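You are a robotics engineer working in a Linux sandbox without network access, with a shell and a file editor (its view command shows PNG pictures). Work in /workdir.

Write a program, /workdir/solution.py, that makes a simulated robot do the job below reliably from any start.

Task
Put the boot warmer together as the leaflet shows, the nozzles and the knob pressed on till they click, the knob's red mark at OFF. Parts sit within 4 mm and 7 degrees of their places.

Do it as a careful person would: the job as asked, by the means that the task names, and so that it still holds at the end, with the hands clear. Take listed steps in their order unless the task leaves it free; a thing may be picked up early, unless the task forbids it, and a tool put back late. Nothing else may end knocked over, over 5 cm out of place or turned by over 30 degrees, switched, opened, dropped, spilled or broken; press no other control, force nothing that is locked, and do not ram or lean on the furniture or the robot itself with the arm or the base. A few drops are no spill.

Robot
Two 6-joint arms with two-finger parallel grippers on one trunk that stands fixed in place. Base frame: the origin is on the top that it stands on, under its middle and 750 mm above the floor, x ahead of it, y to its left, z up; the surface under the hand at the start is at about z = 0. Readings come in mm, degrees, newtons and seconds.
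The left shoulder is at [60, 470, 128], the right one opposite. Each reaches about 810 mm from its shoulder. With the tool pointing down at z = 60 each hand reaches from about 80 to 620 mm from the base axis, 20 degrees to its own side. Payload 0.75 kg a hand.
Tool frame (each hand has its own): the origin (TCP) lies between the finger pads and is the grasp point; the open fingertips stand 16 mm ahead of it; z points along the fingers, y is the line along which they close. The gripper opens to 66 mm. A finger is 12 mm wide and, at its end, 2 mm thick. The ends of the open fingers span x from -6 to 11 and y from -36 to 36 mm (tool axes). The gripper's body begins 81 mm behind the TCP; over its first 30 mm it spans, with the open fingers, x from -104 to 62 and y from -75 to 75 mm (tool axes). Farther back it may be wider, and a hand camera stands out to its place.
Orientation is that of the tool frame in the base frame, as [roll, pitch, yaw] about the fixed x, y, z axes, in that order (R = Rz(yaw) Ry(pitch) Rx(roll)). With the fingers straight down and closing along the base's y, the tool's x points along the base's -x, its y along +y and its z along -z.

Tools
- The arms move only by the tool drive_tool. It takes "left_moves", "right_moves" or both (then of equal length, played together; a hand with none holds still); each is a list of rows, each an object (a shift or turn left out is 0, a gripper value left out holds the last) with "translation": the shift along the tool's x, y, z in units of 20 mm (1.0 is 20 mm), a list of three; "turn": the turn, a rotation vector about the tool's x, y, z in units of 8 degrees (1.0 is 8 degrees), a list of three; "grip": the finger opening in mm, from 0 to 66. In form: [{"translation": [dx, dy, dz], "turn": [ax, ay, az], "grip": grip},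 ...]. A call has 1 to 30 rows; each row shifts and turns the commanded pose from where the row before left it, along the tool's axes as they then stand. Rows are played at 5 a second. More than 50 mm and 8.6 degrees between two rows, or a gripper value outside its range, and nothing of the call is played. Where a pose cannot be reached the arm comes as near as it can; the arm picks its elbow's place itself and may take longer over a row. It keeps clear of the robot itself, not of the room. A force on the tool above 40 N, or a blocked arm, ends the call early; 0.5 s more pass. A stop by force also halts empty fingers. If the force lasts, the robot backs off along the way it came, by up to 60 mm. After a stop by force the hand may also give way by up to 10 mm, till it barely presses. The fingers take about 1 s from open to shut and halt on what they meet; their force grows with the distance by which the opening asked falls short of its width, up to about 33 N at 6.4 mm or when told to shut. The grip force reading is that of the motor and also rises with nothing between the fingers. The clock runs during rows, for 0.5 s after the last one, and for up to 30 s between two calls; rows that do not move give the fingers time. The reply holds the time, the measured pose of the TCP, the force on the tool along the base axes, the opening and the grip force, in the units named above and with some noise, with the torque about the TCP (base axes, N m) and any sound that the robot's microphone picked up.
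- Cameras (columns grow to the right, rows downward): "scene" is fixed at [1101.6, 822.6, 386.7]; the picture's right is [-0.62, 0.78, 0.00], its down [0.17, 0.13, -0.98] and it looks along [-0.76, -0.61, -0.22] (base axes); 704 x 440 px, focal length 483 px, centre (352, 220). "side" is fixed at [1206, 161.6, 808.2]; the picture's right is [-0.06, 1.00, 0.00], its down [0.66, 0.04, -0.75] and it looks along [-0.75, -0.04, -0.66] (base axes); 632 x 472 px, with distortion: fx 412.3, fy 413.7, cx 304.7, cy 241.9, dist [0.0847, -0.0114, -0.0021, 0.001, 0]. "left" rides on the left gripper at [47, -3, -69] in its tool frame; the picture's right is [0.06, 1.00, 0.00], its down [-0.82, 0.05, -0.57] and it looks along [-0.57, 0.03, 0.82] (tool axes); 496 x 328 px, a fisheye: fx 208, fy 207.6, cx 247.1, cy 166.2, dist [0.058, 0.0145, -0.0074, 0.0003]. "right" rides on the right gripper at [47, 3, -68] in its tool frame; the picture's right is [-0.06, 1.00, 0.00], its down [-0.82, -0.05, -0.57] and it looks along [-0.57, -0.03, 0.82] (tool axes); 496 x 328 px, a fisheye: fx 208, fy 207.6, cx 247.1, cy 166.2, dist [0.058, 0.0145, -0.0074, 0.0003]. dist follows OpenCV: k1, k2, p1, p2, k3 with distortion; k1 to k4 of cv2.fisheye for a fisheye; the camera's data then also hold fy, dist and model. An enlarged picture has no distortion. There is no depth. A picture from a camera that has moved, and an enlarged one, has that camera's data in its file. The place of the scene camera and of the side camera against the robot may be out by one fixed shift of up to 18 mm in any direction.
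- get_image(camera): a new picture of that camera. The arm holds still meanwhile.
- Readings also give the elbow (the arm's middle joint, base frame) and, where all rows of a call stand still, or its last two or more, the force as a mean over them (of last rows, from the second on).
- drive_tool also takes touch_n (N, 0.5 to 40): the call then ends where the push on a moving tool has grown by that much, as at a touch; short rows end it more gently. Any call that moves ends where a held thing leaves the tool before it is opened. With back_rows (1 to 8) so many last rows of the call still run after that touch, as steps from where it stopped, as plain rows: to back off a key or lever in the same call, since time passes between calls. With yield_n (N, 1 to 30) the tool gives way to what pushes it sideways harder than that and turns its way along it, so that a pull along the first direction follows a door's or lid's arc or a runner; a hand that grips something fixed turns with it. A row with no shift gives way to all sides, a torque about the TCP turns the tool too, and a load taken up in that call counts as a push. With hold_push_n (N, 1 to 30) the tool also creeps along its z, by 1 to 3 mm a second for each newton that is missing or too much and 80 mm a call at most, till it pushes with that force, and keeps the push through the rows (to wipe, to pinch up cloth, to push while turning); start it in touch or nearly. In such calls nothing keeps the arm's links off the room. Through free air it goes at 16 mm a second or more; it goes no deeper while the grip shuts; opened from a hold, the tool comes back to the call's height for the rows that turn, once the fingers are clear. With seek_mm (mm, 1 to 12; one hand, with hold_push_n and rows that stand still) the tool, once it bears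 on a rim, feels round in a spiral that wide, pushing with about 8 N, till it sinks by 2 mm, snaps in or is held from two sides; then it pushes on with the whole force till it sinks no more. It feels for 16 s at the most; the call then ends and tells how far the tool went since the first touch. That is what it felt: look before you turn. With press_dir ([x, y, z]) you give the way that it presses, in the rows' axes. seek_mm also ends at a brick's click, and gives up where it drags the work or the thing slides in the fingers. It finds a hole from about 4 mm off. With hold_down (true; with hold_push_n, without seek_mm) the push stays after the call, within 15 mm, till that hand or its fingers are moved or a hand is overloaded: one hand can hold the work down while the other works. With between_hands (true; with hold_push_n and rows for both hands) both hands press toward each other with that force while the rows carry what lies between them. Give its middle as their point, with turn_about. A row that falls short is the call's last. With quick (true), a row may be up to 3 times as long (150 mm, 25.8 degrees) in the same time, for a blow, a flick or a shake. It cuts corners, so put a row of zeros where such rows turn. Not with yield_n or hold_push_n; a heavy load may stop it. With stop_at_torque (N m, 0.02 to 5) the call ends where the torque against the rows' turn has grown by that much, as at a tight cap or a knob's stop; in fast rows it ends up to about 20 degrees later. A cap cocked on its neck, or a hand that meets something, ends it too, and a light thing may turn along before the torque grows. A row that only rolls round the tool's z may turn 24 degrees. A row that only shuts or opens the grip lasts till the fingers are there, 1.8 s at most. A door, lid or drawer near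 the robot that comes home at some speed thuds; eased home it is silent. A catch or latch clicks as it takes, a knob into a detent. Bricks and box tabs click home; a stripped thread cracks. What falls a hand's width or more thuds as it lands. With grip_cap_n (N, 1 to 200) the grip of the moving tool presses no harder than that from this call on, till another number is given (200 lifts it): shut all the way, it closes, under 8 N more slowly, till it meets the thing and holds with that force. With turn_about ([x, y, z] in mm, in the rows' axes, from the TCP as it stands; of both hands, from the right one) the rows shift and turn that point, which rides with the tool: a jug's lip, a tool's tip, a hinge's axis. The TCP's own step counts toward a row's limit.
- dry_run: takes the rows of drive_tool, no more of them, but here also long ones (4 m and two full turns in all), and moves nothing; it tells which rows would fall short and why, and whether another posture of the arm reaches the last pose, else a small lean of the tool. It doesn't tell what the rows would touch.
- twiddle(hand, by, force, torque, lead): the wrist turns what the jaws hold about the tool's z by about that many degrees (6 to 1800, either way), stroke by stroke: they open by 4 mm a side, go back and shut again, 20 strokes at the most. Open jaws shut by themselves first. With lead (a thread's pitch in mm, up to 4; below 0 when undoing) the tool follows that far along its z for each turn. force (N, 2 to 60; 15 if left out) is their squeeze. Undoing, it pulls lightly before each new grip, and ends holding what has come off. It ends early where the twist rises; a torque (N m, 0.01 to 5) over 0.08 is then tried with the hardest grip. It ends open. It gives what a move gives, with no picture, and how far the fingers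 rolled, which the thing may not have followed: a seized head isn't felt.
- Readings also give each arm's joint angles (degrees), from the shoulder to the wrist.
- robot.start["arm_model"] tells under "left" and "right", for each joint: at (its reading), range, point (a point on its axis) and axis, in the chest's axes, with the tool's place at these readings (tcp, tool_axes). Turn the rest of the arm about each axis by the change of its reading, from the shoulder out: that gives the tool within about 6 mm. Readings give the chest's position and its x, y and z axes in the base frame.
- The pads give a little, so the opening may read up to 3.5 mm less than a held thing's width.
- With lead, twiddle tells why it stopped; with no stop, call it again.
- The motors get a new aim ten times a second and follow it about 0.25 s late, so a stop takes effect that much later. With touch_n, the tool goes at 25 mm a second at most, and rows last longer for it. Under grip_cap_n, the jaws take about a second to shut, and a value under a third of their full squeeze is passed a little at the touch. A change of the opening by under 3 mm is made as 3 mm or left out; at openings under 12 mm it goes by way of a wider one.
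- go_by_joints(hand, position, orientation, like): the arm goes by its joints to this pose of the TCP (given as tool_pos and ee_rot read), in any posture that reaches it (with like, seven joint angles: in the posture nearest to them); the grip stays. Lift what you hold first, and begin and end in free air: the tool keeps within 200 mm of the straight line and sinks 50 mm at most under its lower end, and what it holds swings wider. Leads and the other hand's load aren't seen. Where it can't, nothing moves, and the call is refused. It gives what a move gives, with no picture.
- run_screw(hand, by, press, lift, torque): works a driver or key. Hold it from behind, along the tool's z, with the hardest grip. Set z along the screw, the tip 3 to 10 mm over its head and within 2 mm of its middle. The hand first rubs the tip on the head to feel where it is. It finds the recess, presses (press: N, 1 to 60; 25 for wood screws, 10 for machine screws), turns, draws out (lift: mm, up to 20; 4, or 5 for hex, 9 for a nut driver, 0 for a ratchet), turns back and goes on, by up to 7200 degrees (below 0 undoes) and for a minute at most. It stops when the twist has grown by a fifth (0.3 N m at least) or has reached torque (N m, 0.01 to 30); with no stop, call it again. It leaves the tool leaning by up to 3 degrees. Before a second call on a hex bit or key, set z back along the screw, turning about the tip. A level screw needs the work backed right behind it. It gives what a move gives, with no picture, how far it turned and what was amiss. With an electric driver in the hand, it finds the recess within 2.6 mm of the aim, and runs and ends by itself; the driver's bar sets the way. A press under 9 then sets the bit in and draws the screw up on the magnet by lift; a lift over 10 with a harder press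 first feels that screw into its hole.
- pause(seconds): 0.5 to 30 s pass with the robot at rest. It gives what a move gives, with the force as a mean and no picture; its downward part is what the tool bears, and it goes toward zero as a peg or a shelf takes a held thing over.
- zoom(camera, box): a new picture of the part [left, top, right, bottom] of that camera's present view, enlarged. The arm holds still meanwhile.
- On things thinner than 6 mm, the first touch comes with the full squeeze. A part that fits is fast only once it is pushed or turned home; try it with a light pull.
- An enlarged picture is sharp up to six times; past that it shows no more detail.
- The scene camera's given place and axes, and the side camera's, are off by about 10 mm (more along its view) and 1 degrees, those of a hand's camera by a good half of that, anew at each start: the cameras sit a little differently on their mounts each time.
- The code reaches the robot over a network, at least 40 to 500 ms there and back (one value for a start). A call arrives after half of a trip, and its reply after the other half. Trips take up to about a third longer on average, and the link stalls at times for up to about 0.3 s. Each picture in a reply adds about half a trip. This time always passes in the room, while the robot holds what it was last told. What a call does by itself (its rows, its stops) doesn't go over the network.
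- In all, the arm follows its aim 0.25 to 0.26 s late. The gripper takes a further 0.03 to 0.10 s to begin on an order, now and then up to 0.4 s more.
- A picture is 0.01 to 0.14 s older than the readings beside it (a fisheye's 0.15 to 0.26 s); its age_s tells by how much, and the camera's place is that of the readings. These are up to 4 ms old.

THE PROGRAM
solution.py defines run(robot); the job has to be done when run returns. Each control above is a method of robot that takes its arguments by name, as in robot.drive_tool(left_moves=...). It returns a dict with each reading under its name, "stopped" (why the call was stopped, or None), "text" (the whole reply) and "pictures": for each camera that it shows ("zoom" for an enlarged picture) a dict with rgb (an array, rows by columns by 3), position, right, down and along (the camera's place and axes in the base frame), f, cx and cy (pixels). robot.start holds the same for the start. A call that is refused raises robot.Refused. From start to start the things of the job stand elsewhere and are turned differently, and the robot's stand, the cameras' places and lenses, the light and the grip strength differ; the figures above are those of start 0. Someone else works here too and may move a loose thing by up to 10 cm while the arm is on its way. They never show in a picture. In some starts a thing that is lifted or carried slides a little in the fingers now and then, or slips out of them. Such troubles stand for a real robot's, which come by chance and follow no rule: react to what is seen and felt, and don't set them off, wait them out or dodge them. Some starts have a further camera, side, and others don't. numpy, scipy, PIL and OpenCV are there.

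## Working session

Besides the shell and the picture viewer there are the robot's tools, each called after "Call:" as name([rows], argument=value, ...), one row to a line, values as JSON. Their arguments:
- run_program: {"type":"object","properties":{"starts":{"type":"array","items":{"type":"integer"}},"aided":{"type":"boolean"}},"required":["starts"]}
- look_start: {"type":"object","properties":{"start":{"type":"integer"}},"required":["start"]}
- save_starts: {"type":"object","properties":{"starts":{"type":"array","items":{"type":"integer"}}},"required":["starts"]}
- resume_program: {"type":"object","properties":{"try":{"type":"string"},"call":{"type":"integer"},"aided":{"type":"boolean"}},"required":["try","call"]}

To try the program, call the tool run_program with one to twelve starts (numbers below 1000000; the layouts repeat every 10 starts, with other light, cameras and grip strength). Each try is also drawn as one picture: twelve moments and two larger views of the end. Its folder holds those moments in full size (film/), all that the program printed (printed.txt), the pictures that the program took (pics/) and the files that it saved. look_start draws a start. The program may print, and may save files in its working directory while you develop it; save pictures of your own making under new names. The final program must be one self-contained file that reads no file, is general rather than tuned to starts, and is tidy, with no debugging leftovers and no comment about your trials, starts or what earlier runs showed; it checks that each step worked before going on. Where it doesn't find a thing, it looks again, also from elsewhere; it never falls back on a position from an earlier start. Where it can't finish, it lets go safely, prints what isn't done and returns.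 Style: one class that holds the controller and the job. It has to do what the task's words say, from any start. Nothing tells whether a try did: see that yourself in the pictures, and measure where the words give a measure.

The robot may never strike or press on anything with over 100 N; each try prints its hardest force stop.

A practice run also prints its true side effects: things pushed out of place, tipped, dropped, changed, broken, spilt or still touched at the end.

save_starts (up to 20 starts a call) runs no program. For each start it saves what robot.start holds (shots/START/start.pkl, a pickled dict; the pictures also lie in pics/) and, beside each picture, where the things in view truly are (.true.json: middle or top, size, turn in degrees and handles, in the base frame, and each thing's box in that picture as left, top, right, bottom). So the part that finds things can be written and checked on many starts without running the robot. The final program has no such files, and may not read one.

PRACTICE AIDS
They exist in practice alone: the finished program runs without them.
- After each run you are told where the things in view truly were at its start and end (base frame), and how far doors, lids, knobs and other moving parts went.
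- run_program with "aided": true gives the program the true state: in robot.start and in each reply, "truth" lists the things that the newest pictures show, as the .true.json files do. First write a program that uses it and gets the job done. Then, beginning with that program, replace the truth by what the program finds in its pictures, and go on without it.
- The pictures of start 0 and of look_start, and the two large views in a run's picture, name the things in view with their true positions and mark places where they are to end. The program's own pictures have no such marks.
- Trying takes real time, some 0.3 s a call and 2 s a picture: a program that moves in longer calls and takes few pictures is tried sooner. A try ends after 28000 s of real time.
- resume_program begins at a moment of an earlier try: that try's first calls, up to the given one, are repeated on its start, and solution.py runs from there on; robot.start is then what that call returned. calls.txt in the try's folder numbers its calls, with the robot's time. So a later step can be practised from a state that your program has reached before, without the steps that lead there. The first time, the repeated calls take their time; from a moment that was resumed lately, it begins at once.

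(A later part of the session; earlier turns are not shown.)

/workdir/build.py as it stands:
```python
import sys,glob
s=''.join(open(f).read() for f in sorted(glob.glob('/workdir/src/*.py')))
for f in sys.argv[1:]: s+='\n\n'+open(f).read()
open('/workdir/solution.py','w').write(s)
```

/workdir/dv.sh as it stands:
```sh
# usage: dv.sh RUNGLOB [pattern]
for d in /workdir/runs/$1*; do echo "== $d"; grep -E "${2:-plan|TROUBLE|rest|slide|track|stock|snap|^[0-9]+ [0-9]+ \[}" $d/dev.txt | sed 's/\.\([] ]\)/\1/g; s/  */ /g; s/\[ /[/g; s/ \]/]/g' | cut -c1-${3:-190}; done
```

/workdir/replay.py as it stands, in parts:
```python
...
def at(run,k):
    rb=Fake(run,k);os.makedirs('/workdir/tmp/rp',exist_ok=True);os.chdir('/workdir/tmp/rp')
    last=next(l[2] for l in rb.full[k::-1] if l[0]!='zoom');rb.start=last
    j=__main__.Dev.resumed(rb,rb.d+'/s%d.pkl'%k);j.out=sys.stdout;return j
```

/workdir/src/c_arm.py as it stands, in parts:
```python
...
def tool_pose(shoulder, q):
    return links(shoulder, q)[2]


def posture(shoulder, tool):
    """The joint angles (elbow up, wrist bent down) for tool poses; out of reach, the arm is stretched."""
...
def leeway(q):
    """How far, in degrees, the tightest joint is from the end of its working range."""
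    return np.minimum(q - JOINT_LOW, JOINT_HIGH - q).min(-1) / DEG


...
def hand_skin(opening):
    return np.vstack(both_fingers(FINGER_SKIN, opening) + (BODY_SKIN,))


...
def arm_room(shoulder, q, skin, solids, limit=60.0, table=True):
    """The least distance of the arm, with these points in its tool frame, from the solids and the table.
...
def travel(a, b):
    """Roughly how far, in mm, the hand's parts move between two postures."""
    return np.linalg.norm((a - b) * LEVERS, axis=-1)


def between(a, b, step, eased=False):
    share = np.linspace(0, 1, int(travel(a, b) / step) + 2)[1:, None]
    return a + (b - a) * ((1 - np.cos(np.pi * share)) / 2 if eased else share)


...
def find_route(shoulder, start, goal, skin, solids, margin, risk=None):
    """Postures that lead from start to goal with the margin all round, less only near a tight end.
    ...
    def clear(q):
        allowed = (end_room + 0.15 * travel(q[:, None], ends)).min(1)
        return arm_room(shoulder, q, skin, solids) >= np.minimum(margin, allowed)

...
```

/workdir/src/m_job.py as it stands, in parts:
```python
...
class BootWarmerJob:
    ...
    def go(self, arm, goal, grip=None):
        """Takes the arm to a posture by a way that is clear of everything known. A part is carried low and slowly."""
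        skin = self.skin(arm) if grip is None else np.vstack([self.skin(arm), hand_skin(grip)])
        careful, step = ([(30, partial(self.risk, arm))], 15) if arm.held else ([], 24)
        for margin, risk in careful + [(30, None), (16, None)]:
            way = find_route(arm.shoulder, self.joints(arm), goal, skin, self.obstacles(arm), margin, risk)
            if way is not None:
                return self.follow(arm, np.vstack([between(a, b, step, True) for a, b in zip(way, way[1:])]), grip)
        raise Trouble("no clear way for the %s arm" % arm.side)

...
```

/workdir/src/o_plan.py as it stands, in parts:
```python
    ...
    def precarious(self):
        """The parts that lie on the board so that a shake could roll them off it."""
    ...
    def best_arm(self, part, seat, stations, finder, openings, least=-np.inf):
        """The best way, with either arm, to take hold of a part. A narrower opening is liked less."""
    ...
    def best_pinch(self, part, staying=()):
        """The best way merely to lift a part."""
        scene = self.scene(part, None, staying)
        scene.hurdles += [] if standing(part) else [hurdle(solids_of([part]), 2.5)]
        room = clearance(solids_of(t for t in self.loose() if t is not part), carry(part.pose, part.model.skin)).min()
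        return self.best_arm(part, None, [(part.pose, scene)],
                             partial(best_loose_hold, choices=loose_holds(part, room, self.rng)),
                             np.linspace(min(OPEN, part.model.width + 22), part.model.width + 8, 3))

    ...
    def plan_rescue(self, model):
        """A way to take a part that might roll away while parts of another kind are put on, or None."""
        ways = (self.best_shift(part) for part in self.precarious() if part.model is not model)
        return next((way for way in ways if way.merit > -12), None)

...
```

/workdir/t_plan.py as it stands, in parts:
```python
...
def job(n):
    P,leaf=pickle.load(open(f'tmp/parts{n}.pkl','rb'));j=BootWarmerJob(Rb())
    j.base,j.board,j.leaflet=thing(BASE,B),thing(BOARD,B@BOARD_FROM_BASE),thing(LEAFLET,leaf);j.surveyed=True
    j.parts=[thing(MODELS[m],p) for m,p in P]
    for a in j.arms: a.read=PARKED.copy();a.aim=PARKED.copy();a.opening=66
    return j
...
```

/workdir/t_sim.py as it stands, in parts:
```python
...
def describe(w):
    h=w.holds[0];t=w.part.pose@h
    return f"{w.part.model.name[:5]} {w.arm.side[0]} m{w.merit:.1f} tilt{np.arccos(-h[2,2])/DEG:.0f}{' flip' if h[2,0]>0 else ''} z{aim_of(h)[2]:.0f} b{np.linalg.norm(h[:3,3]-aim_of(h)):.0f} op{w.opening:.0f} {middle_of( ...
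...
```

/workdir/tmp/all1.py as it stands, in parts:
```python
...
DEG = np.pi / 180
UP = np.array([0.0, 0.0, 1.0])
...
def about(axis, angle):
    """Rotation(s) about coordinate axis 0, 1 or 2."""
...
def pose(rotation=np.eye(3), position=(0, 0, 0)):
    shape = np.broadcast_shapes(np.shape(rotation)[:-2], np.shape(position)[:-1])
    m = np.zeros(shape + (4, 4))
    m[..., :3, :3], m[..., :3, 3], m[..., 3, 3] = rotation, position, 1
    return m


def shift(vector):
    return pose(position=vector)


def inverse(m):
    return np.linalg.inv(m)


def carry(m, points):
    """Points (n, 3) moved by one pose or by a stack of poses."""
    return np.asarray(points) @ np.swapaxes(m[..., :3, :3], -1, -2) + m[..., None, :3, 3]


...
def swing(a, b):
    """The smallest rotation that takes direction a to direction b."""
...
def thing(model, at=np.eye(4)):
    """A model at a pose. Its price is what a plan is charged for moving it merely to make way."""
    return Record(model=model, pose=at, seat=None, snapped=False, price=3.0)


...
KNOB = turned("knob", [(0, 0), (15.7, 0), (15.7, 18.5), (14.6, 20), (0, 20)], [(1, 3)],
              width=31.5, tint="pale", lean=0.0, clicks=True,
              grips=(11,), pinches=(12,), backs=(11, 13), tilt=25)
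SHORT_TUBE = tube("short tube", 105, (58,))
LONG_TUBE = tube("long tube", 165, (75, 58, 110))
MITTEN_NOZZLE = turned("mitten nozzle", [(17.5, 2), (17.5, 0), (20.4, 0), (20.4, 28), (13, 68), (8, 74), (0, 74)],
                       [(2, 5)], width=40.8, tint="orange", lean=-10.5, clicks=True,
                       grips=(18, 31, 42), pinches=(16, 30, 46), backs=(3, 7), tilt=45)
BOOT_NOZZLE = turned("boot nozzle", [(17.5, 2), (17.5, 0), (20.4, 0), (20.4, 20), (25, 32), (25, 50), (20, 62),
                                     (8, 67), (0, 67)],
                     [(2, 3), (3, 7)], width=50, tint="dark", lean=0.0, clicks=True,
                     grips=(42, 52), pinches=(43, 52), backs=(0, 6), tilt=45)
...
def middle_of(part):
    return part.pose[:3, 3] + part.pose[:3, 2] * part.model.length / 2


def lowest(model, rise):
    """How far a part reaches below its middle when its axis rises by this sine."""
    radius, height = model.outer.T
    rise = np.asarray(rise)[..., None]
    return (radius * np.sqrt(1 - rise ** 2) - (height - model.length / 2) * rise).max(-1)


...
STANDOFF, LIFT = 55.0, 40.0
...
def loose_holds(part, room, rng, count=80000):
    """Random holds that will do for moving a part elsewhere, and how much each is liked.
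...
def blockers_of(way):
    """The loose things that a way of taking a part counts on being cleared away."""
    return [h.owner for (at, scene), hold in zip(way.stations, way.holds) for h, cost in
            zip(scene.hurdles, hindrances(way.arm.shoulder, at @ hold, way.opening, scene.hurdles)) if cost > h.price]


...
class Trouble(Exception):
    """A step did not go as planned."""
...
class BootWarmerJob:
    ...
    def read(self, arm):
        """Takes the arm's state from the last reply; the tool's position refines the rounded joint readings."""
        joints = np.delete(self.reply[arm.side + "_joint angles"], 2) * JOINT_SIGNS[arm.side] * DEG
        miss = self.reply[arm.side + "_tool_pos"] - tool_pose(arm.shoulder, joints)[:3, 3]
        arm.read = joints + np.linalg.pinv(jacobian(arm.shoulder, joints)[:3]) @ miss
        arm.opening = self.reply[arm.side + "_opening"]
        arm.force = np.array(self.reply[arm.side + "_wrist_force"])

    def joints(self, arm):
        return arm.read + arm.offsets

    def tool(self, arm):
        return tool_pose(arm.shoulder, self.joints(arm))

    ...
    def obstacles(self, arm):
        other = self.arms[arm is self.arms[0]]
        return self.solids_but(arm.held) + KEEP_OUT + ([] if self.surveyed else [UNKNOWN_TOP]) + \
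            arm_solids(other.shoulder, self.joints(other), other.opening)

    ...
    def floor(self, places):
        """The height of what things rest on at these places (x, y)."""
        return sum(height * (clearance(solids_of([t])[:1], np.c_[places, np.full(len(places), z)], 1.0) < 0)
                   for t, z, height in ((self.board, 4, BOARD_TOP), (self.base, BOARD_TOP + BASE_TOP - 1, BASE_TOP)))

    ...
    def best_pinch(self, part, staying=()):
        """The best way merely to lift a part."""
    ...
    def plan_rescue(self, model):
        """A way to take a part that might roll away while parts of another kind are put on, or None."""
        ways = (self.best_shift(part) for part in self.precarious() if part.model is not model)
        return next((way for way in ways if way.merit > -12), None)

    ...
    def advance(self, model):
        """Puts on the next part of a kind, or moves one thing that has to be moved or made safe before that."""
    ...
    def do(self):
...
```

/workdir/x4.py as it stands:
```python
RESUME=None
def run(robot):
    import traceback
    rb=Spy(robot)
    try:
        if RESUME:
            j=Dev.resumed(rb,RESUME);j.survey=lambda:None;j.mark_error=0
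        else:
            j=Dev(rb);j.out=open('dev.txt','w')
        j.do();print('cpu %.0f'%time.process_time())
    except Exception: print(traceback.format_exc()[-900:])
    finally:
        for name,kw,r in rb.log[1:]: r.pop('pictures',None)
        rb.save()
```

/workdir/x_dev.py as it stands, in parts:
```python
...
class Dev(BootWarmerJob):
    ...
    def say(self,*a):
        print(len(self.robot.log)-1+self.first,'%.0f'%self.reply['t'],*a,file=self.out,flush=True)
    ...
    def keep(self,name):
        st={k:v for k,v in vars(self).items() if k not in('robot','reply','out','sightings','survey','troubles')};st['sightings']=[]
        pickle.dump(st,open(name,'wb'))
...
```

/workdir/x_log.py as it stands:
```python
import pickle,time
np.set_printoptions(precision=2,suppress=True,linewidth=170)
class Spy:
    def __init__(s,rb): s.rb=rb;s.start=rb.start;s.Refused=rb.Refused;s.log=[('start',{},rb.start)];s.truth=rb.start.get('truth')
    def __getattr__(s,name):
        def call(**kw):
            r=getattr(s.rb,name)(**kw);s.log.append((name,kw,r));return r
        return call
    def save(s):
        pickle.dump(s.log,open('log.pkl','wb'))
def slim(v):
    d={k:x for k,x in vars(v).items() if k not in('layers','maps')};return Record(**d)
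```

```bash
cd /workdir && cat > t_odd.py <<'E'
from t_sim import *
def lay(p,xy,tilt,yaw,z=None):
    ax=about(2,yaw*DEG)@about(1,tilt*DEG)@UP;c=carry(B,[(xy[0],xy[1],0)])[0];c[2]=j.floor(c[None,:2])[0]+lowest(p.model,ax[2]) if z is None else z
    p.pose=pose(swing(UP,ax),c-ax*p.model.length/2)
cases=[(KNOB,(82,186),180,0,None),(KNOB,(84,201),90,-173,None),(KNOB,(154,183),90,-147,None),(KNOB,(277,231),90,53,None),(KNOB,(120,130),90,10,None),(KNOB,(60,-115),180,0,None),
(BOOT_NOZZLE,(-294,-124),156,30,None),(SHORT_TUBE,(202,28),25,40,68),(SHORT_TUBE,(32,28),0,0,110),(SHORT_TUBE,(-100,130),180,0,None),(MITTEN_NOZZLE,(157,-38),46,225,50),(LONG_TUBE,(-88,38),90,45,98)]
for m,xy,tilt,yw,z in cases[int(sys.argv[1])::2]:
    j=job(0);j.__class__=Sim;j.leaflet_home=j.leaflet.pose
    p=min((p for p in j.parts if p.model is m),key=lambda p:np.linalg.norm(middle_of(p)[:2]-carry(B,[xy+(0,)])[0,:2]));lay(p,xy,tilt,yw,z)
    j.parts=[q for q in j.parts if q is p or q.model is not m and np.linalg.norm(middle_of(q)-middle_of(p))>70]
    print('==',m.name,xy,tilt);t=time.time()
    for k in range(6):
        if p.seat: print(' ok',describe(j.w),'%.0fs'%(time.time()-t));break
        try: j.advance(m)
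        except Trouble as e: print(' TROUBLE',e);break
E
(python3 t_odd.py 0 > tmp/o1 2>&1 & python3 t_odd.py 1 > tmp/o2 2>&1; wait); cat tmp/o1 tmp/o2 | sed 's/\.\([] ]\)/\1/g; s/  */ /g' | cut -c1-150
```

```text
== knob (82, 186) 180
 stage knob l m-2.0 tilt134 z12 b13 op54 [368 243]L sk2 q[ 31 101 41 77 46] -> [278 146] [-0.9 -0.3 0 ] 12s
 stage knob r m-4.4 tilt55 z11 b13 op52 [278 146]L sk0 q[ 45 70 -34 33 -93] -> [214 83] [0 0 1] 5s
 ok knob l m-2.6 tilt15 z11 b11 op52 [469 26] sk0 q[ 44 51 4 70 -14] 25s
== knob (154, 183) 90
 stage knob l m-6.5 tilt45 z11 b13 op52 [421 291]L sk0 q[ 28 106 51 71 78] -> [449 357] [0 0 1] 4s
 ok knob l m-2.0 tilt25 z11 b11 op52 [469 26] sk0 q[36 69 2 50 -3] 6s
== knob (120, 130) 90
 stage knob l m-0.8 tilt100 z12 b11 op54 [435 230]L sk2 q[ 17 107 -2 42 -43] -> [151 19] [ 0.2 -1 0 ] 5s
 stage knob r m-4.2 tilt65 z11 b11 op52 [151 19]L sk0 q[ 23 103 18 32 142] -> [108 -23] [0.9 0.3 0 ] 3s
 stage knob r m-3.2 tilt55 z11 b11 op52 [108 -23]L sk0 q[41 74 27 89 45] -> [193 61] [0 0 1] 9s
 ok knob l m-2.2 tilt15 z11 b13 op52 [469 26] sk0 q[44 52 -2 70 9] 27s
== boot nozzle (-294, -124) 156
 stage boot r m-5.0 tilt131 z43 b1 op66 [ 322 -243]L sk3 q[26 97 3 82 3] -> [ 64 -107] [0.5 0.9 0 ] 8s
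 ok boot l m-2.1 tilt45 z42 b6 op66 [354 5] sk0 q[ 58 11 32 150 -136] 11s
== short tube (32, 28) 0
 ok short r m-1.0 tilt45 z58 b0 op52 [445 95] sk0 q[ 67 11 38 78 -59] 1s
== mitten nozzle (157, -38) 46
 clear short l m-0.9 tilt19 z59 b1 op54 [546 204] sk0 q[ 37 67 17 67 -65] -> [490 358] [0 0 1] 1s
 ok mitte l m-3.4 tilt45 z18 b7 op61 [400 50] sk0 q[ 11 99 -28 29 39] 53s
== knob (84, 201) 90
 stage knob l m-2.2 tilt88 z12 b14 op54 [359 255]L sk4 q[ 23 101 16 73 126] -> [129 -2] [ 0.8 -0.6 0 ] 5s
 stage knob r m-3.7 tilt55 z11 b13 op52 [129 -2]L sk0 q[ 23 106 48 45 73] -> [214 83] [0 0 1] 11s
 ok knob l m-2.1 tilt25 z11 b11 op52 [469 26] sk0 q[36 69 2 50 -3] 71s
== knob (277, 231) 90
 stage knob l m-5.2 tilt45 z11 b13 op52 [475 412]L sk0 q[ 39 84 -37 88 -26] -> [470 378] [0 0 1] 6s
 ok knob l m-2.1 tilt15 z11 b11 op52 [469 26] sk0 q[44 52 1 69 -3] 7s
== knob (60, -115) 180
 stage knob r m-3.1 tilt135 z12 b14 op54 [566 14]L sk3 q[ 58 48 40 44 123] -> [ 86 -86] [0.5 0.9 0 ] 7s
 stage knob r m-3.7 tilt55 z11 b13 op52 [ 86 -86]L sk0 q[36 85 25 91 -1] -> [ 22 -149] [0 0 1] 11s
 ok knob r m-4.2 tilt25 z11 b13 op52 [469 26] sk0 q[45 51 3 58 -6] 26s
== short tube (202, 28) 25
 ok short l m-1.1 tilt45 z58 b0 op52 [400 50] sk0 q[ 67 11 43 125 -110] 0s
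== short tube (-100, 130) 180
 stage short l m-5.3 tilt133 z42 b3 op54 [279 74]L sk2 q[33 85 44 84 60] -> [ 86 -86] [-0.8 -0.6 0 ] 4s
 ok short r m-2.5 tilt45 z58 b6 op52 [445 95] sk0 q[ 69 11 38 129 -121] 7s
== long tube (-88, 38) 90
 ok long l m-2.1 tilt45 z75 b6 op52 [354 5] sk0 q[ 66 11 38 134 -123] 1s
```

```bash
cd /workdir && python3 build.py x_log.py x_dev.py x4.py && python3 -m pyflakes solution.py | head
```

```text
python3.13: No module named pyflakes
```

Call:
run_program(starts=[39,36,40,22,27,33], aided=true)

```text
start 39: the program ran to its end; ended at 1136 s after 538 calls; force stops 0; side effects: none; picture: runs/025_start39/film.png
truly, at the start (base frame, mm): long air tube middle [265.0, -275.0, 83.0], turned -46.0 degrees; short air tube middle [308.0, 148.0, 53.0], turned -84.0 degrees; short air tube middle [561.0, 238.0, 62.0], turned -161.0 degrees; long air tube middle [677.0, 115.0, 83.0], turned -143.0 degrees; boot nozzle middle [236.0, -136.0, 34.0], turned 164.0 degrees; mitten nozzle middle [398.0, -138.0, 19.0], turned -13.0 degrees; mitten nozzle middle [601.0, 148.0, 46.0], turned 45.0 degrees; boot nozzle middle [655.0, 202.0, 43.0], turned 45.0 degrees; timer knob middle [426.0, 287.0, 10.0], turned 47.0 degrees; boot warmer leaflet middle [144.0, 257.0, 133.0], turned 43.0 degrees; boot warmer base middle [442.0, 53.0, 46.0], turned 45.0 degrees; warmer parts board middle [421.0, 74.0, 15.0], turned 45.0 degrees
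truly, at the end (base frame, mm): long air tube middle [353.0, 5.0, 140.0], turned -140.0 degrees; short air tube middle [444.0, 95.0, 110.0], turned -78.0 degrees; short air tube middle [399.0, 50.0, 110.0], turned -96.0 degrees; long air tube middle [490.0, 141.0, 140.0], turned 144.0 degrees; boot nozzle middle [490.0, 141.0, 236.0], turned 80.0 degrees; mitten nozzle middle [399.0, 50.0, 180.0], turned -73.0 degrees; mitten nozzle middle [444.0, 95.0, 179.0], turned 22.0 degrees; boot nozzle middle [353.0, 5.0, 236.0], turned 40.0 degrees; timer knob middle [469.0, 26.0, 67.0], turned 44.0 degrees; yellow t-shirt middle [555.0, 599.0, 34.0], its own corners (two of the hem, then the upper outer ends) [[581.0, 663.0, 1.0], [578.0, 593.0, 1.0], [470.0, 528.0, 1.0], [510.0, 619.0, 1.0]], the middle of its top edge [529.0, 601.0, 64.0], 17% lying open
done: the boot warmer is put together
cpu 140

start 36: the program ran to its end; ended at 577 s after 134 calls; force stops 0; side effects: none; picture: runs/025_start36/film.png
truly, at the start (base frame, mm): long air tube middle [262.0, -271.0, 83.0], turned -26.0 degrees; short air tube middle [193.0, -2.0, 62.0], turned -162.0 degrees; short air tube middle [546.0, 204.0, 62.0], turned 45.0 degrees; long air tube middle [585.0, 153.0, 92.0], turned 58.0 degrees; boot nozzle middle [276.0, -180.0, 34.0], turned 108.0 degrees; mitten nozzle middle [411.0, -181.0, 19.0], turned -43.0 degrees; mitten nozzle middle [667.0, 112.0, 18.0], turned 58.0 degrees; boot nozzle middle [711.0, 148.0, 24.0], turned -17.0 degrees; timer knob middle [440.0, 209.0, 19.0], turned -104.0 degrees; boot warmer leaflet middle [216.0, 279.0, 133.0], turned 45.0 degrees; boot warmer base middle [442.0, 53.0, 46.0], turned 45.0 degrees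; warmer parts board middle [421.0, 74.0, 15.0], turned 45.0 degrees
truly, at the end (base frame, mm): long air tube middle [262.0, -271.0, 83.0], turned -26.0 degrees; short air tube middle [193.0, -2.0, 62.0], turned -162.0 degrees; short air tube middle [546.0, 204.0, 62.0], turned 45.0 degrees; long air tube middle [585.0, 153.0, 92.0], turned 58.0 degrees; boot nozzle middle [276.0, -180.0, 34.0], turned 108.0 degrees; mitten nozzle middle [411.0, -181.0, 19.0], turned -43.0 degrees; mitten nozzle middle [667.0, 112.0, 18.0], turned 58.0 degrees; boot nozzle middle [711.0, 148.0, 24.0], turned -17.0 degrees; timer knob middle [440.0, 209.0, 19.0], turned -104.0 degrees; boot warmer leaflet middle [216.0, 279.0, 133.0], turned 45.0 degrees; yellow t-shirt middle [555.0, 599.0, 34.0], its own corners (two of the hem, then the upper outer ends) [[581.0, 663.0, 1.0], [578.0, 593.0, 1.0], [470.0, 528.0, 1.0], [510.0, 619.0, 1.0]], the middle of its top edge [529.0, 601.0, 64.0], 17% lying open
setback: no clear way for the right arm
setback: no clear way for the right arm
setback: no clear way for the right arm
setback: no clear way for the right arm
setback: no clear way for the right arm
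setback: no clear way for the right arm
setback: no clear way for the right arm
not done: a knob is not put on; a short tube is not put on; a short tube is not put on; a mitten nozzle is not put on; a mitten nozzle is not put on; a long tube is not put on; a long tube is not put on; a boot nozzle is not put on; a boot nozzle is not put on
cpu 200

start 40: the program ran to its end; ended at 1310 s after 551 calls; force stops 0; side effects: none; picture: runs/025_start40/film.png
truly, at the start (base frame, mm): long air tube middle [170.0, -210.0, 83.0], turned -155.0 degrees; short air tube middle [291.0, -51.0, 62.0], turned 45.0 degrees; short air tube middle [546.0, 204.0, 62.0], turned 45.0 degrees; long air tube middle [568.0, 270.0, 92.0], turned -6.0 degrees; boot nozzle middle [318.0, -248.0, 25.0], turned 130.0 degrees; mitten nozzle middle [393.0, -178.0, 18.0], turned 8.0 degrees; mitten nozzle middle [620.0, 133.0, 28.0], turned 47.0 degrees; boot nozzle middle [655.0, 202.0, 43.0], turned 45.0 degrees; timer knob middle [358.0, 217.0, 10.0], turned 33.0 degrees; empty cider bottle middle [85.0, 792.0, 200.0], turned -45.0 degrees; empty drink can middle [148.0, 912.0, 111.0], turned -23.0 degrees; boot warmer base middle [442.0, 53.0, 46.0], turned 45.0 degrees; yellow t-shirt middle [555.0, 599.0, 34.0], its own corners (two of the hem, then the upper outer ends) [[581.0, 663.0, 1.0], [578.0, 594.0, 1.0], [470.0, 528.0, 1.0], [510.0, 620.0, 1.0]], the middle of its top edge [529.0, 602.0, 64.0], 17% lying open; warmer parts board middle [421.0, 74.0, 15.0], turned 45.0 degrees; empty drink can middle [141.0, 1018.0, 111.0], turned -67.0 degrees; boot warmer leaflet middle [156.0, 241.0, 133.0], turned 42.0 degrees
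truly, at the end (base frame, mm): long air tube middle [354.0, 5.0, 140.0], turned 139.0 degrees; short air tube middle [445.0, 95.0, 110.0], turned -17.0 degrees; short air tube middle [400.0, 50.0, 110.0], turned 39.0 degrees; long air tube middle [491.0, 141.0, 140.0], turned -39.0 degrees; boot nozzle middle [354.0, 5.0, 236.0], turned 40.0 degrees; mitten nozzle middle [400.0, 50.0, 179.0], turned -175.0 degrees; mitten nozzle middle [446.0, 95.0, 180.0], turned 95.0 degrees; boot nozzle middle [491.0, 141.0, 236.0], turned 62.0 degrees; timer knob middle [469.0, 26.0, 67.0], turned 44.0 degrees; yellow t-shirt middle [555.0, 599.0, 34.0], its own corners (two of the hem, then the upper outer ends) [[581.0, 663.0, 1.0], [578.0, 594.0, 1.0], [470.0, 528.0, 1.0], [510.0, 620.0, 1.0]], the middle of its top edge [529.0, 602.0, 64.0], 17% lying open; boot warmer leaflet middle [157.0, 240.0, 133.0], turned 41.0 degrees
setback: the boot nozzle is no longer where it was
done: the boot warmer is put together
cpu 154

start 22: the program ran to its end; ended at 1063 s after 489 calls; force stops 0; side effects: none; picture: runs/025_start22/film.png
truly, at the start (base frame, mm): long air tube middle [315.0, -159.0, 92.0], turned -117.0 degrees; short air tube middle [347.0, -104.0, 62.0], turned 11.0 degrees; short air tube middle [546.0, 204.0, 62.0], turned 45.0 degrees; long air tube middle [593.0, 32.0, 83.0], turned -73.0 degrees; boot nozzle middle [293.0, -257.0, 25.0], turned -90.0 degrees; mitten nozzle middle [413.0, -138.0, 20.0], turned 7.0 degrees; mitten nozzle middle [601.0, 148.0, 46.0], turned 45.0 degrees; boot nozzle middle [655.0, 202.0, 43.0], turned 45.0 degrees; timer knob middle [360.0, 214.0, 10.0], turned -73.0 degrees; empty cider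 bottle middle [85.0, 792.0, 200.0], turned -45.0 degrees; empty drink can middle [148.0, 912.0, 111.0], turned -23.0 degrees; empty drink can middle [141.0, 1018.0, 111.0], turned -67.0 degrees; yellow t-shirt middle [555.0, 599.0, 34.0], its own corners (two of the hem, then the upper outer ends) [[581.0, 663.0, 1.0], [578.0, 593.0, 1.0], [470.0, 528.0, 1.0], [510.0, 619.0, 1.0]], the middle of its top edge [529.0, 601.0, 64.0], 17% lying open
truly, at the end (base frame, mm): long air tube middle [490.0, 141.0, 140.0], turned -151.0 degrees; short air tube middle [445.0, 95.0, 110.0], turned 27.0 degrees; short air tube middle [400.0, 51.0, 110.0], turned 121.0 degrees; long air tube middle [355.0, 5.0, 140.0], turned -77.0 degrees; boot nozzle middle [355.0, 5.0, 236.0], turned -121.0 degrees; mitten nozzle middle [400.0, 51.0, 179.0], turned -105.0 degrees; mitten nozzle middle [444.0, 95.0, 180.0], turned 0.0 degrees; boot nozzle middle [490.0, 141.0, 236.0], turned 79.0 degrees; timer knob middle [469.0, 26.0, 67.0], turned 45.0 degrees; boot warmer leaflet middle [222.0, 284.0, 133.0], turned 48.0 degrees; yellow t-shirt middle [555.0, 599.0, 34.0], its own corners (two of the hem, then the upper outer ends) [[581.0, 663.0, 1.0], [578.0, 593.0, 1.0], [470.0, 528.0, 1.0], [510.0, 619.0, 1.0]], the middle of its top edge [529.0, 601.0, 64.0], 17% lying open
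setback: the boot nozzle is no longer where it was
done: the boot warmer is put together
cpu 147

start 27: the simulator could not run this start; take another

start 33: the program ran to its end; ended at 1166 s after 519 calls; force stops 0; side effects: none; picture: runs/025_start33/film.png
truly, at the start (base frame, mm): long air tube middle [157.0, -204.0, 18.0], turned 143.0 degrees; short air tube middle [263.0, 55.0, 62.0], turned 157.0 degrees; short air tube middle [584.0, 35.0, 53.0], turned -81.0 degrees; long air tube middle [682.0, 134.0, 83.0], turned -64.0 degrees; boot nozzle middle [229.0, -238.0, 25.0], turned 176.0 degrees; mitten nozzle middle [360.0, -108.0, 28.0], turned 117.0 degrees; mitten nozzle middle [545.0, 206.0, 46.0], turned -156.0 degrees; boot nozzle middle [744.0, 189.0, 25.0], turned -45.0 degrees; timer knob middle [490.0, 246.0, 19.0], turned 10.0 degrees; boot warmer leaflet middle [177.0, 235.0, 133.0], turned 30.0 degrees; boot warmer base middle [442.0, 53.0, 46.0], turned 45.0 degrees; warmer parts board middle [421.0, 74.0, 15.0], turned 45.0 degrees
truly, at the end (base frame, mm): long air tube middle [354.0, 5.0, 140.0], turned -92.0 degrees; short air tube middle [445.0, 95.0, 110.0], turned -179.0 degrees; short air tube middle [400.0, 50.0, 110.0], turned -107.0 degrees; long air tube middle [490.0, 142.0, 140.0], turned -129.0 degrees; boot nozzle middle [354.0, 5.0, 236.0], turned 105.0 degrees; mitten nozzle middle [400.0, 50.0, 179.0], turned 156.0 degrees; mitten nozzle middle [445.0, 95.0, 179.0], turned -131.0 degrees; boot nozzle middle [490.0, 142.0, 236.0], turned 83.0 degrees; timer knob middle [469.0, 26.0, 67.0], turned 45.0 degrees; yellow t-shirt middle [555.0, 599.0, 34.0], its own corners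 (two of the hem, then the upper outer ends) [[581.0, 663.0, 1.0], [578.0, 594.0, 1.0], [470.0, 528.0, 1.0], [510.0, 620.0, 1.0]], the middle of its top edge [529.0, 602.0, 63.0], 17% lying open; boot warmer leaflet middle [172.0, 230.0, 133.0], turned 30.0 degrees
done: the boot warmer is put together
cpu 133
```

```bash
cd /workdir && cut -c1-230 runs/025_start36/dev.txt | head -40; ls runs/025_start36/*.pkl
```

```text
62 181 [('mitte', 1.51), ('boot ', 1.47), ('mitte', 1.43), ('short', 1.32), ('knob', 1.32), ('long ', 1.23), ('short', 1.23), ('long ', 1.19), ('boot ', 1.1)] ['scene', 'side']
62 181 plan boot nozzle m-3.6 at [ 274. -182.   34.]L right PINCH tilt45 z42 b0 sk0 op66 q[ 29.  11. 131.  64.  51.  50.]
62 181 plan long tube m-0.7 at [ 261. -274.   83.] right PINCH tilt4 flip z119 b0 sk1 op54 q[ 44.  -7. 120.   0.  73.   2.]
62 181 TROUBLE no clear way for the right arm
71 238 track base 0.8 score 0.69 n1046
71 238 track board 0.6 score 0.78 n930
71 238 track leaflet 1.6 score 0.81 n332
71 238 stock [('mitte', 1.51), ('boot ', 1.39), ('mitte', 1.46), ('short', 1.26), ('knob', 1.11), ('long ', 1.24), ('short', 1.27), ('long ', 1.43), ('boot ', 1.22)]
71 238 found []
71 238 plan boot nozzle m-3.5 at [ 274. -181.   34.]L right PINCH tilt45 z42 b0 sk0 op66 q[ 29.  11. 131.  65.  50.  50.]
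71 238 plan long tube m-0.6 at [ 259. -274.   82.] right PINCH tilt1 z119 b0 sk0 op54 q[ 44. -11. 123.   0.  67.  -3.]
71 238 TROUBLE no clear way for the right arm
83 300 track base 0.7 score 0.69 n1047
83 300 track board 0.6 score 0.78 n930
83 300 track leaflet 1.6 score 0.80 n332
83 300 stock [('mitte', 1.55), ('boot ', 1.6), ('mitte', 1.46), ('short', 1.26), ('knob', 1.09), ('long ', 1.32), ('short', 1.27), ('long ', 1.43), ('boot ', 1.22)]
83 300 found []
83 300 plan boot nozzle m-3.4 at [ 274. -182.   34.]L right PINCH tilt45 z42 b6 sk0 op66 q[ 28.  10. 131.  63.  51.  51.]
83 300 plan long tube m-0.6 at [ 260. -274.   83.] right PINCH tilt0 flip z119 b0 sk0 op54 q[ 44. -11. 123.   0.  68.   2.]
83 300 TROUBLE no clear way for the right arm
95 363 track base 0.8 score 0.69 n1046
95 363 track board 0.6 score 0.78 n931
95 363 track leaflet 1.6 score 0.80 n332
95 363 stock [('mitte', 1.56), ('boot ', 1.6), ('mitte', 1.45), ('short', 1.26), ('knob', 1.09), ('long ', 1.18), ('short', 1.27), ('long ', 1.43), ('boot ', 1.22)]
95 363 found []
95 363 plan boot nozzle m-3.1 at [ 274. -182.   34.]L right PINCH tilt45 z42 b0 sk0 op66 q[ 29.  11. 131.  64.  51.  50.]
95 363 plan long tube m-0.6 at [ 260. -274.   83.] right PINCH tilt0 flip z119 b0 sk0 op54 q[ 44. -10. 123.   0.  68.   1.]
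95 363 TROUBLE no clear way for the right arm
106 415 track base 0.7 score 0.69 n1046
106 415 track board 0.6 score 0.78 n931
106 415 track leaflet 1.6 score 0.81 n332
106 415 stock [('mitte', 1.53), ('boot ', 1.61), ('mitte', 1.49), ('short', 1.26), ('knob', 1.1), ('long ', 1.25), ('short', 1.26), ('long ', 1.43), ('boot ', 1.16)]
106 415 found []
106 415 plan boot nozzle m-2.6 at [ 274. -182.   34.]L right PINCH tilt45 z42 b0 sk0 op66 q[ 29.  11. 131.  64.  51.  50.]
106 415 plan long tube m-0.7 at [ 260. -274.   83.] right PINCH tilt0 flip z119 b0 sk0 op54 q[ 44. -10. 123.   0.  68.   8.]
106 415 TROUBLE no clear way for the right arm
118 475 track base 0.8 score 0.69 n1046
118 475 track board 0.6 score 0.78 n931
118 475 track leaflet 1.6 score 0.81 n332
118 475 stock [('mitte', 1.55), ('boot ', 1.57), ('mitte', 1.45), ('short', 1.26), ('knob', 1.1), ('long ', 1.28), ('short', 1.27), ('long ', 1.42), ('boot ', 1.21)]
runs/025_start36/log.pkl
runs/025_start36/s106.pkl
runs/025_start36/s118.pkl
runs/025_start36/s131.pkl
runs/025_start36/s62.pkl
runs/025_start36/s71.pkl
runs/025_start36/s83.pkl
runs/025_start36/s95.pkl
```

```bash
cd /workdir && for s in 39 40 22 33; do echo == $s; grep -E "plan|TROUBLE|found|rest|unseen|slide|mark" runs/025_start$s/dev.txt | sed 's/\.\([] ]\)/\1/g; s/  */ /g' | cut -c1-140; done
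```

```text
== 39
62 147 plan boot nozzle m-5.1 at [ 238 -135 34]L right PINCH tilt55 z52 b6 sk0 op66 q[ 43 24 102 33 74 42]
71 200 rest (array([ 107.99, -104.3 , 33.5 ]), array([0., 0., 1]))
81 226 rested score 0.77 n178
81 226 plan knob m-2.4 at [429 288 10] left seat tilt25 z11 b11 sk0 op52 q[-18 13 120 -33 33 69]
121 300 mark -0.27859433987181237
121 300 plan short tube m-1.0 at [310 149 53] right seat tilt45 z58 b0 sk0 op52 q[ 73 45 65 -32 32 44]
162 383 plan short tube m-1.5 at [564 239 62] left seat tilt45 z58 b0 sk0 op52 q[-12 31 89 -54 48 91]
210 479 plan mitten nozzle m-4.3 at [604 150 47] left seat tilt35 z42 b3 sk0 op61 q[-33 39 71 13 37 -21]
262 566 plan mitten nozzle m-4.3 at [ 401 -138 19]L right seat tilt75 z18 b3 sk0 op61 q[ 43 46 61 1 99 -10]
307 648 plan long tube m-1.5 at [ 268 -275 83] right seat tilt45 z75 b6 sk0 op52 q[ 14 2 131 46 70 -131]
348 727 plan long tube m-4.7 at [681 116 83] left seat tilt45 z75 b6 sk0 op52 q[-30 52 46 -0 37 1]
348 727 slide (np.float64(-1.287436457969383), array([ 20., 215]), array([ -0., 0., -12]))
365 783 plan long tube m-1.7 at [681 116 83] left seat tilt45 z75 b6 sk0 op52 q[-30 52 46 -0 37 1]
414 872 plan boot nozzle m-1.0 at [658 204 43] left seat tilt45 z42 b0 sk0 op66 q[-17 44 67 -41 35 60]
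462 953 plan boot nozzle m-1.0 at [ 107 -105 34] left seat tilt45 z42 b0 sk0 op66 q[-74 36 84 -54 46 91]
521 1068 found []
523 1082 slide (np.float64(-2.121208158148864), array([146.32, 258.37]), array([-0 , 0 , 43.49]))
== 40
66 185 plan knob m-3.0 at [359 217 10] left seat tilt15 z11 b11 sk0 op52 q[-35 12 119 -16 39 53]
112 312 mark -0.828448068874083
112 312 plan short tube m-1.2 at [294 -53 62] right seat tilt45 z58 b0 sk0 op52 q[ 44 24 101 55 57 -108]
155 407 plan short tube m-2.1 at [546 205 62] left seat tilt25 z58 b0 sk0 op52 q[-37 37 70 25 65 -76]
218 537 plan mitten nozzle m-2.0 at [ 398 -179 19]L right seat tilt55 z18 b3 sk0 op61 q[26 38 85 41 82 61]
268 644 plan mitten nozzle m-9.0 at [623 135 28]L left PINCH tilt100 z16 b15 sk14 op63 q[-31 47 56 -7 49 -65]
282 702 rest (array([216.3 , 79.94, 18.43]), array([ 0.75, 0.63, -0.18]))
292 735 rested score 0.87 n355
292 735 plan mitten nozzle m-2.4 at [216 80 18]L left seat tilt55 z18 b3 sk0 op61 q[-51 30 101 -50 69 -64]
328 816 plan long tube m-1.5 at [568 272 92] left seat tilt45 z75 b6 sk0 op52 q[ -8 28 89 -53 52 92]
367 896 plan long tube m-1.6 at [ 174 -213 83] right seat tilt45 z75 b6 sk0 op52 q[ 37 4 128 43 74 -135]
429 1029 plan boot nozzle m-0.7 at [ 324 -250 25]L right seat tilt45 z42 b0 sk0 op66 q[ 17 22 113 42 72 43]
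432 1039 TROUBLE the boot nozzle is no longer where it was
444 1076 found [('boot ', array([ 305., -289., 25]), 0.0, 1.25)]
444 1076 plan boot nozzle m-0.5 at [ 305 -289 25]L right seat tilt45 z42 b0 sk0 op66 q[ 11 18 121 41 72 37]
490 1179 plan boot nozzle m-1.0 at [656 205 42] left seat tilt45 z42 b0 sk0 op66 q[-17 44 69 -42 35 61]
549 1299 found []
== 22
58 155 plan knob m-2.1 at [356 216 10] left seat tilt15 z11 b11 sk0 op52 q[-34 23 101 -13 66 134]
105 271 mark -0.0010161725086067993
105 271 plan short tube m-2.0 at [ 345 -103 62] left seat tilt35 z58 b6 sk0 op52 q[-64 39 68 4 38 -7]
138 335 plan short tube m-1.5 at [543 207 62] left seat tilt45 z58 b0 sk0 op52 q[-15 32 86 -53 53 95]
181 424 plan mitten nozzle m-4.1 at [599 152 47] left seat tilt25 z42 b7 sk0 op61 q[-35 46 54 17 60 -41]
229 511 plan mitten nozzle m-2.6 at [ 412 -136 21]L right seat tilt55 z31 b3 sk0 op61 q[27 46 72 45 87 45]
273 592 plan long tube m-1.3 at [ 313 -159 92] left seat tilt45 z75 b6 sk0 op52 q[-67 42 64 -4 29 5]
319 697 plan long tube m-2.2 at [591 34 83] right seat tilt55 z75 b0 sk0 op52 q[ 47 55 46 -31 28 38]
363 801 plan boot nozzle m-1.0 at [652 206 43] left seat tilt45 z42 b0 sk0 op66 q[-17 43 69 -42 35 61]
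367 820 TROUBLE the boot nozzle is no longer where it was
380 849 found [('boot ', array([586., 218., 43]), 1.0, 1.66)]
380 849 plan boot nozzle m-1.4 at [ 293 -256 25]L right seat tilt45 z42 b0 sk0 op66 q[ 57 29 100 -22 90 -24]
425 940 plan boot nozzle m-1.8 at [586 218 43] left seat tilt45 z52 b0 sk0 op66 q[-14 36 80 -52 48 87]
487 1053 found []
== 33
62 151 plan knob m-2.2 at [490 242 19] left seat tilt15 z11 b13 sk0 op52 q[-23 26 93 -14 51 54]
99 251 mark -0.7505275516004061
99 251 plan short tube m-1.0 at [262 51 62] right seat tilt45 z58 b0 sk0 op52 q[ 80 29 91 -55 42 87]
140 348 plan short tube m-2.6 at [584 29 53] right seat tilt45 z58 b6 sk0 op52 q[ 42 56 41 10 38 -13]
181 425 plan mitten nozzle m-3.0 at [544 202 46] left seat tilt45 z31 b3 sk0 op61 q[-14 43 70 -48 70 105]
226 524 plan mitten nozzle m-3.7 at [ 359 -113 28]L right seat tilt75 z18 b3 sk0 op61 q[48 43 66 4 97 -0]
273 614 plan long tube m-3.2 at [682 129 82] left seat tilt55 z110 b0 sk0 op52 q[-25 46 56 -27 26 34]
315 698 plan long tube m-3.7 at [ 155 -208 17]L right seat tilt55 z75 b6 sk0 op52 q[ 90 -5 151 -70 31 -86]
357 796 plan boot nozzle m-1.5 at [ 227 -243 25]L right seat tilt55 z42 b0 sk0 op66 q[ 65 21 111 -15 81 -13]
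406 884 plan boot nozzle m-14.2 at [745 184 25]L left PINCH tilt64 flip z43 b7 sk34 op66 q[-27 61 43 26 29 -61]
406 884 slide (np.float64(-0.5271373675123993), array([ 20., 215]), array([ 0., 0., -12]))
420 930 plan boot nozzle m-10.9 at [745 184 25]L left PINCH tilt60 flip z43 b10 sk31 op66 q[-28 62 41 35 33 -71]
432 970 rest (array([632.74, 338.54, 33.5 ]), array([0., 0., 1]))
442 997 rested score 0.81 n191
442 997 plan boot nozzle m-1.0 at [632 338 34] left seat tilt45 z42 b0 sk0 op66 q[ -3 36 85 -54 39 85]
504 1112 found []
506 1122 slide (np.float64(-0.6722188830615361), array([176.78, 231.01]), array([-0 , 0 , 29.78]))
```

```bash
cd /workdir && cat > t_r2.py <<'E'
from replay import *
j=at('025_start36',62)
for a in j.arms: j.read(a)
w=j.plan_rescue(KNOB);b=blockers_of(w);w2=j.best_pinch(b[0],[w.part]);arm=w2.arm
goal=posture(arm.shoulder,w2.part.pose@w2.holds[0]@shift(-STANDOFF*UP));print(goal/DEG,j.joints(arm)/DEG,arm.opening)
skin=np.vstack([j.skin(arm),hand_skin(w2.opening)]);S=j.obstacles(arm)
print('ends',arm_room(arm.shoulder,np.array([j.joints(arm),goal]),skin,S))
T=tool_pose(arm.shoulder,goal);q=posture(arm.shoulder,shift(np.outer((0,5,10,15,20,30,40,90,150,230),UP))@T)
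print(arm_room(arm.shoulder,q,skin,S),leeway(q),travel(q,goal))
p=between(goal,q[6],16);print(arm_room(arm.shoulder,p,skin,S),travel(p,goal))
E
python3 t_r2.py
```

```text
[ 44.11  -9.49 111.08   0.16  83.37   1.79] [ -0.26 -21.85  84.5    0.6   85.08  -0.16] 66.0
ends [60.   10.52]
[10.52 10.46 10.4  10.35 12.64 22.57 32.57 60.   60.   60.  ] [ 36.63  35.66  34.69  33.73  32.77  30.85  28.93  19.37   7.57 -10.77] [  0.     6.65  13.34  20.07  26.86  40.6   54.58 129.53 236.28 439.21]
[10.51 12.57 22.52 32.57] [13.65 27.29 40.94 54.58]
```

```bash
cd /workdir && python3 - <<'E'
p='/workdir/src/c_arm.py';s=open(p).read()
s=s.replace("allowed = (end_room + 0.15 * travel(q[:, None], ends)).min(1)","allowed = (end_room + 0.18 * (travel(q[:, None], ends) - 30).clip(0)).min(1)")
open(p,'w').write(s)
p='/workdir/src/m_job.py';s=open(p).read()
s=s.replace("careful + [(30, None), (16, None)]:","careful + [(30, None), (16, None), (9, None)]:")
open(p,'w').write(s)
p='/workdir/src/o_plan.py';s=open(p).read()
s=s.replace('''        """The best way merely to lift a part."""''','''        """The best way merely to lift a part. After setbacks, other directions get a chance."""''')
s=s.replace('''        return self.best_arm(part, None, [(part.pose, scene)],
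                             partial(best_loose_hold, choices=loose_holds(part, room, self.rng)),
''','''        holds, liking = loose_holds(part, room, self.rng)
        liking += holds[:, :3, 2] @ self.rng.normal(size=3) * 0.5 * self.setbacks
        return self.best_arm(part, None, [(part.pose, scene)], partial(best_loose_hold, choices=(holds, liking)),
''')
s=s.replace('''for part in self.precarious() if part.model is not model)''','''for part in self.precarious() if part.model is not model and self.setbacks < 3)''')
open(p,'w').write(s)
E
cat >> t_r2.py <<'E'
print(find_route(arm.shoulder,j.joints(arm),goal,skin,S,30)/DEG)
E
python3 t_r2.py | tail -4; python3 st.py 25 | tail -20
```

```text
[10.51 12.57 22.52 32.57] [13.65 27.29 40.94 54.58]
[[ -0.26 -21.85  84.5    0.6   85.08  -0.16]
 [ 44.11 -10.51 104.4    0.16  91.07   1.81]
 [ 44.11  -9.49 111.08   0.16  83.37   1.79]]
```

View /workdir/runs/025_start39/film.png

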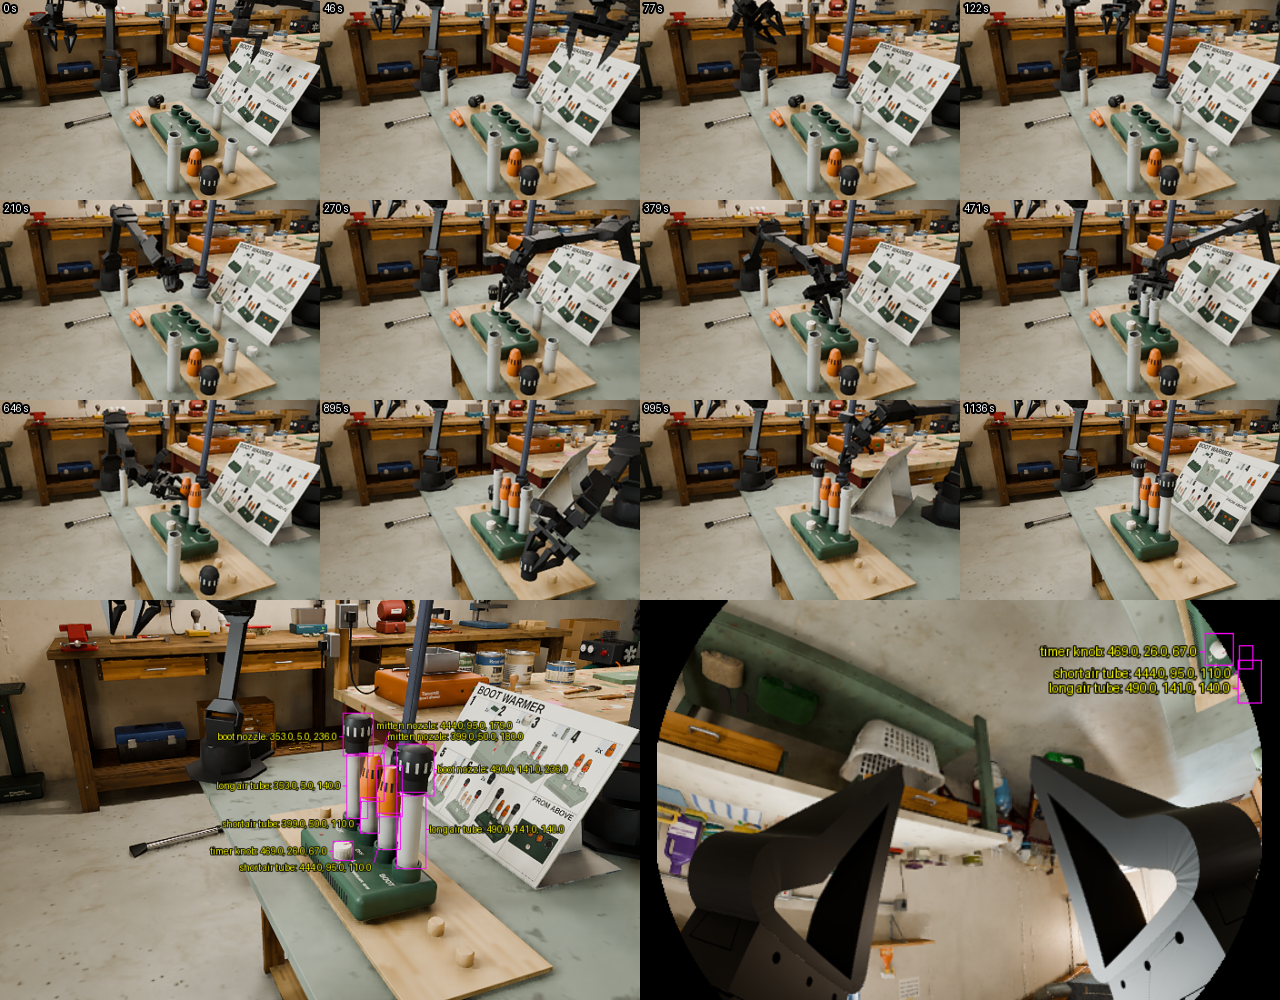

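```bash
cd /workdir && cat > x7.py <<'E'
class Gone(Exception): pass
class Clumsy(Dev):
    due=None;drops=0
    def pick(self,way):
        self.due=None
        if self.inject and self.drops<4 and self.dice.uniform()<0.38: self.due=self.dice.choice(['lift','carry'])
        super().pick(way)
    def lift_path(self,arm):
        p=super().lift_path(arm);self.now='lift';return p
    def go(self,arm,goal,grip=None):
        self.now='carry';super().go(arm,goal,grip)
    def follow(self,arm,path,grip=None,free=True):
        now,self.now=getattr(self,'now',None),None
        if not(arm.held and arm.held is not self.leaflet and now and now==self.due and len(path)>6): return super().follow(arm,path,grip,free)
        self.due=None;self.drops+=1;k=int(self.dice.integers(4,8) if now=='lift' else self.dice.integers(2,len(path)-3));part=arm.held
        super().follow(arm,path[:k]);c0=middle_of(thing(part.model,self.tool(arm)@arm.grasp));before=self.truths(self.reply)
        super().follow(arm,path[k:k+4],min(66,arm.opening+10));r=self.robot.pause(seconds=3);inB=lambda p:carry(inverse(self.base.pose),[p])[0].round().astype(int).tolist()
        new=[(n,inB(c),t) for n,c,t in self.truths(r) if not any(n==m and np.linalg.norm(c-d)<8 for m,d,_ in before)]
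        self.say('DROP',part.model.name[:5],now,'from',inB(c0),'->',new)
        if any(c[2]<-100 for _,c,_ in new): raise Gone()
        self.focus=np.clip(self.tool(arm)[:3,3],(150,-250,30),(700,300,30));raise Trouble('dropped on purpose')
    def truths(self,r): return [(t['name'][:5],np.array(t['centre']),t['tilt']) for t in r.get('truth') or [] if any(w in t['name'] for w in('tube','nozzle','knob'))]
    def survey(self):
        super().survey();self.inject=not self.precarious()
    def take_stock(self):
        super().take_stock();self.keep('k%d.pkl'%(len(self.robot.log)-1))
def run(robot):
    import traceback
    rb=Spy(robot)
    try:
        j=Clumsy(rb);j.out=open('dev.txt','w');j.dice=np.random.default_rng(int(abs(robot.start['left_tool_pos'][0]*10)));j.do();print('cpu %.0f'%time.process_time())
    except Gone: print('on the floor')
    except Exception: print(traceback.format_exc()[-900:])
    finally:
        for name,kw,r in rb.log[1:]: r.pop('pictures',None)
        rb.save()
E
python3 build.py x_log.py x_dev.py x7.py
```

```text
(no output)
```

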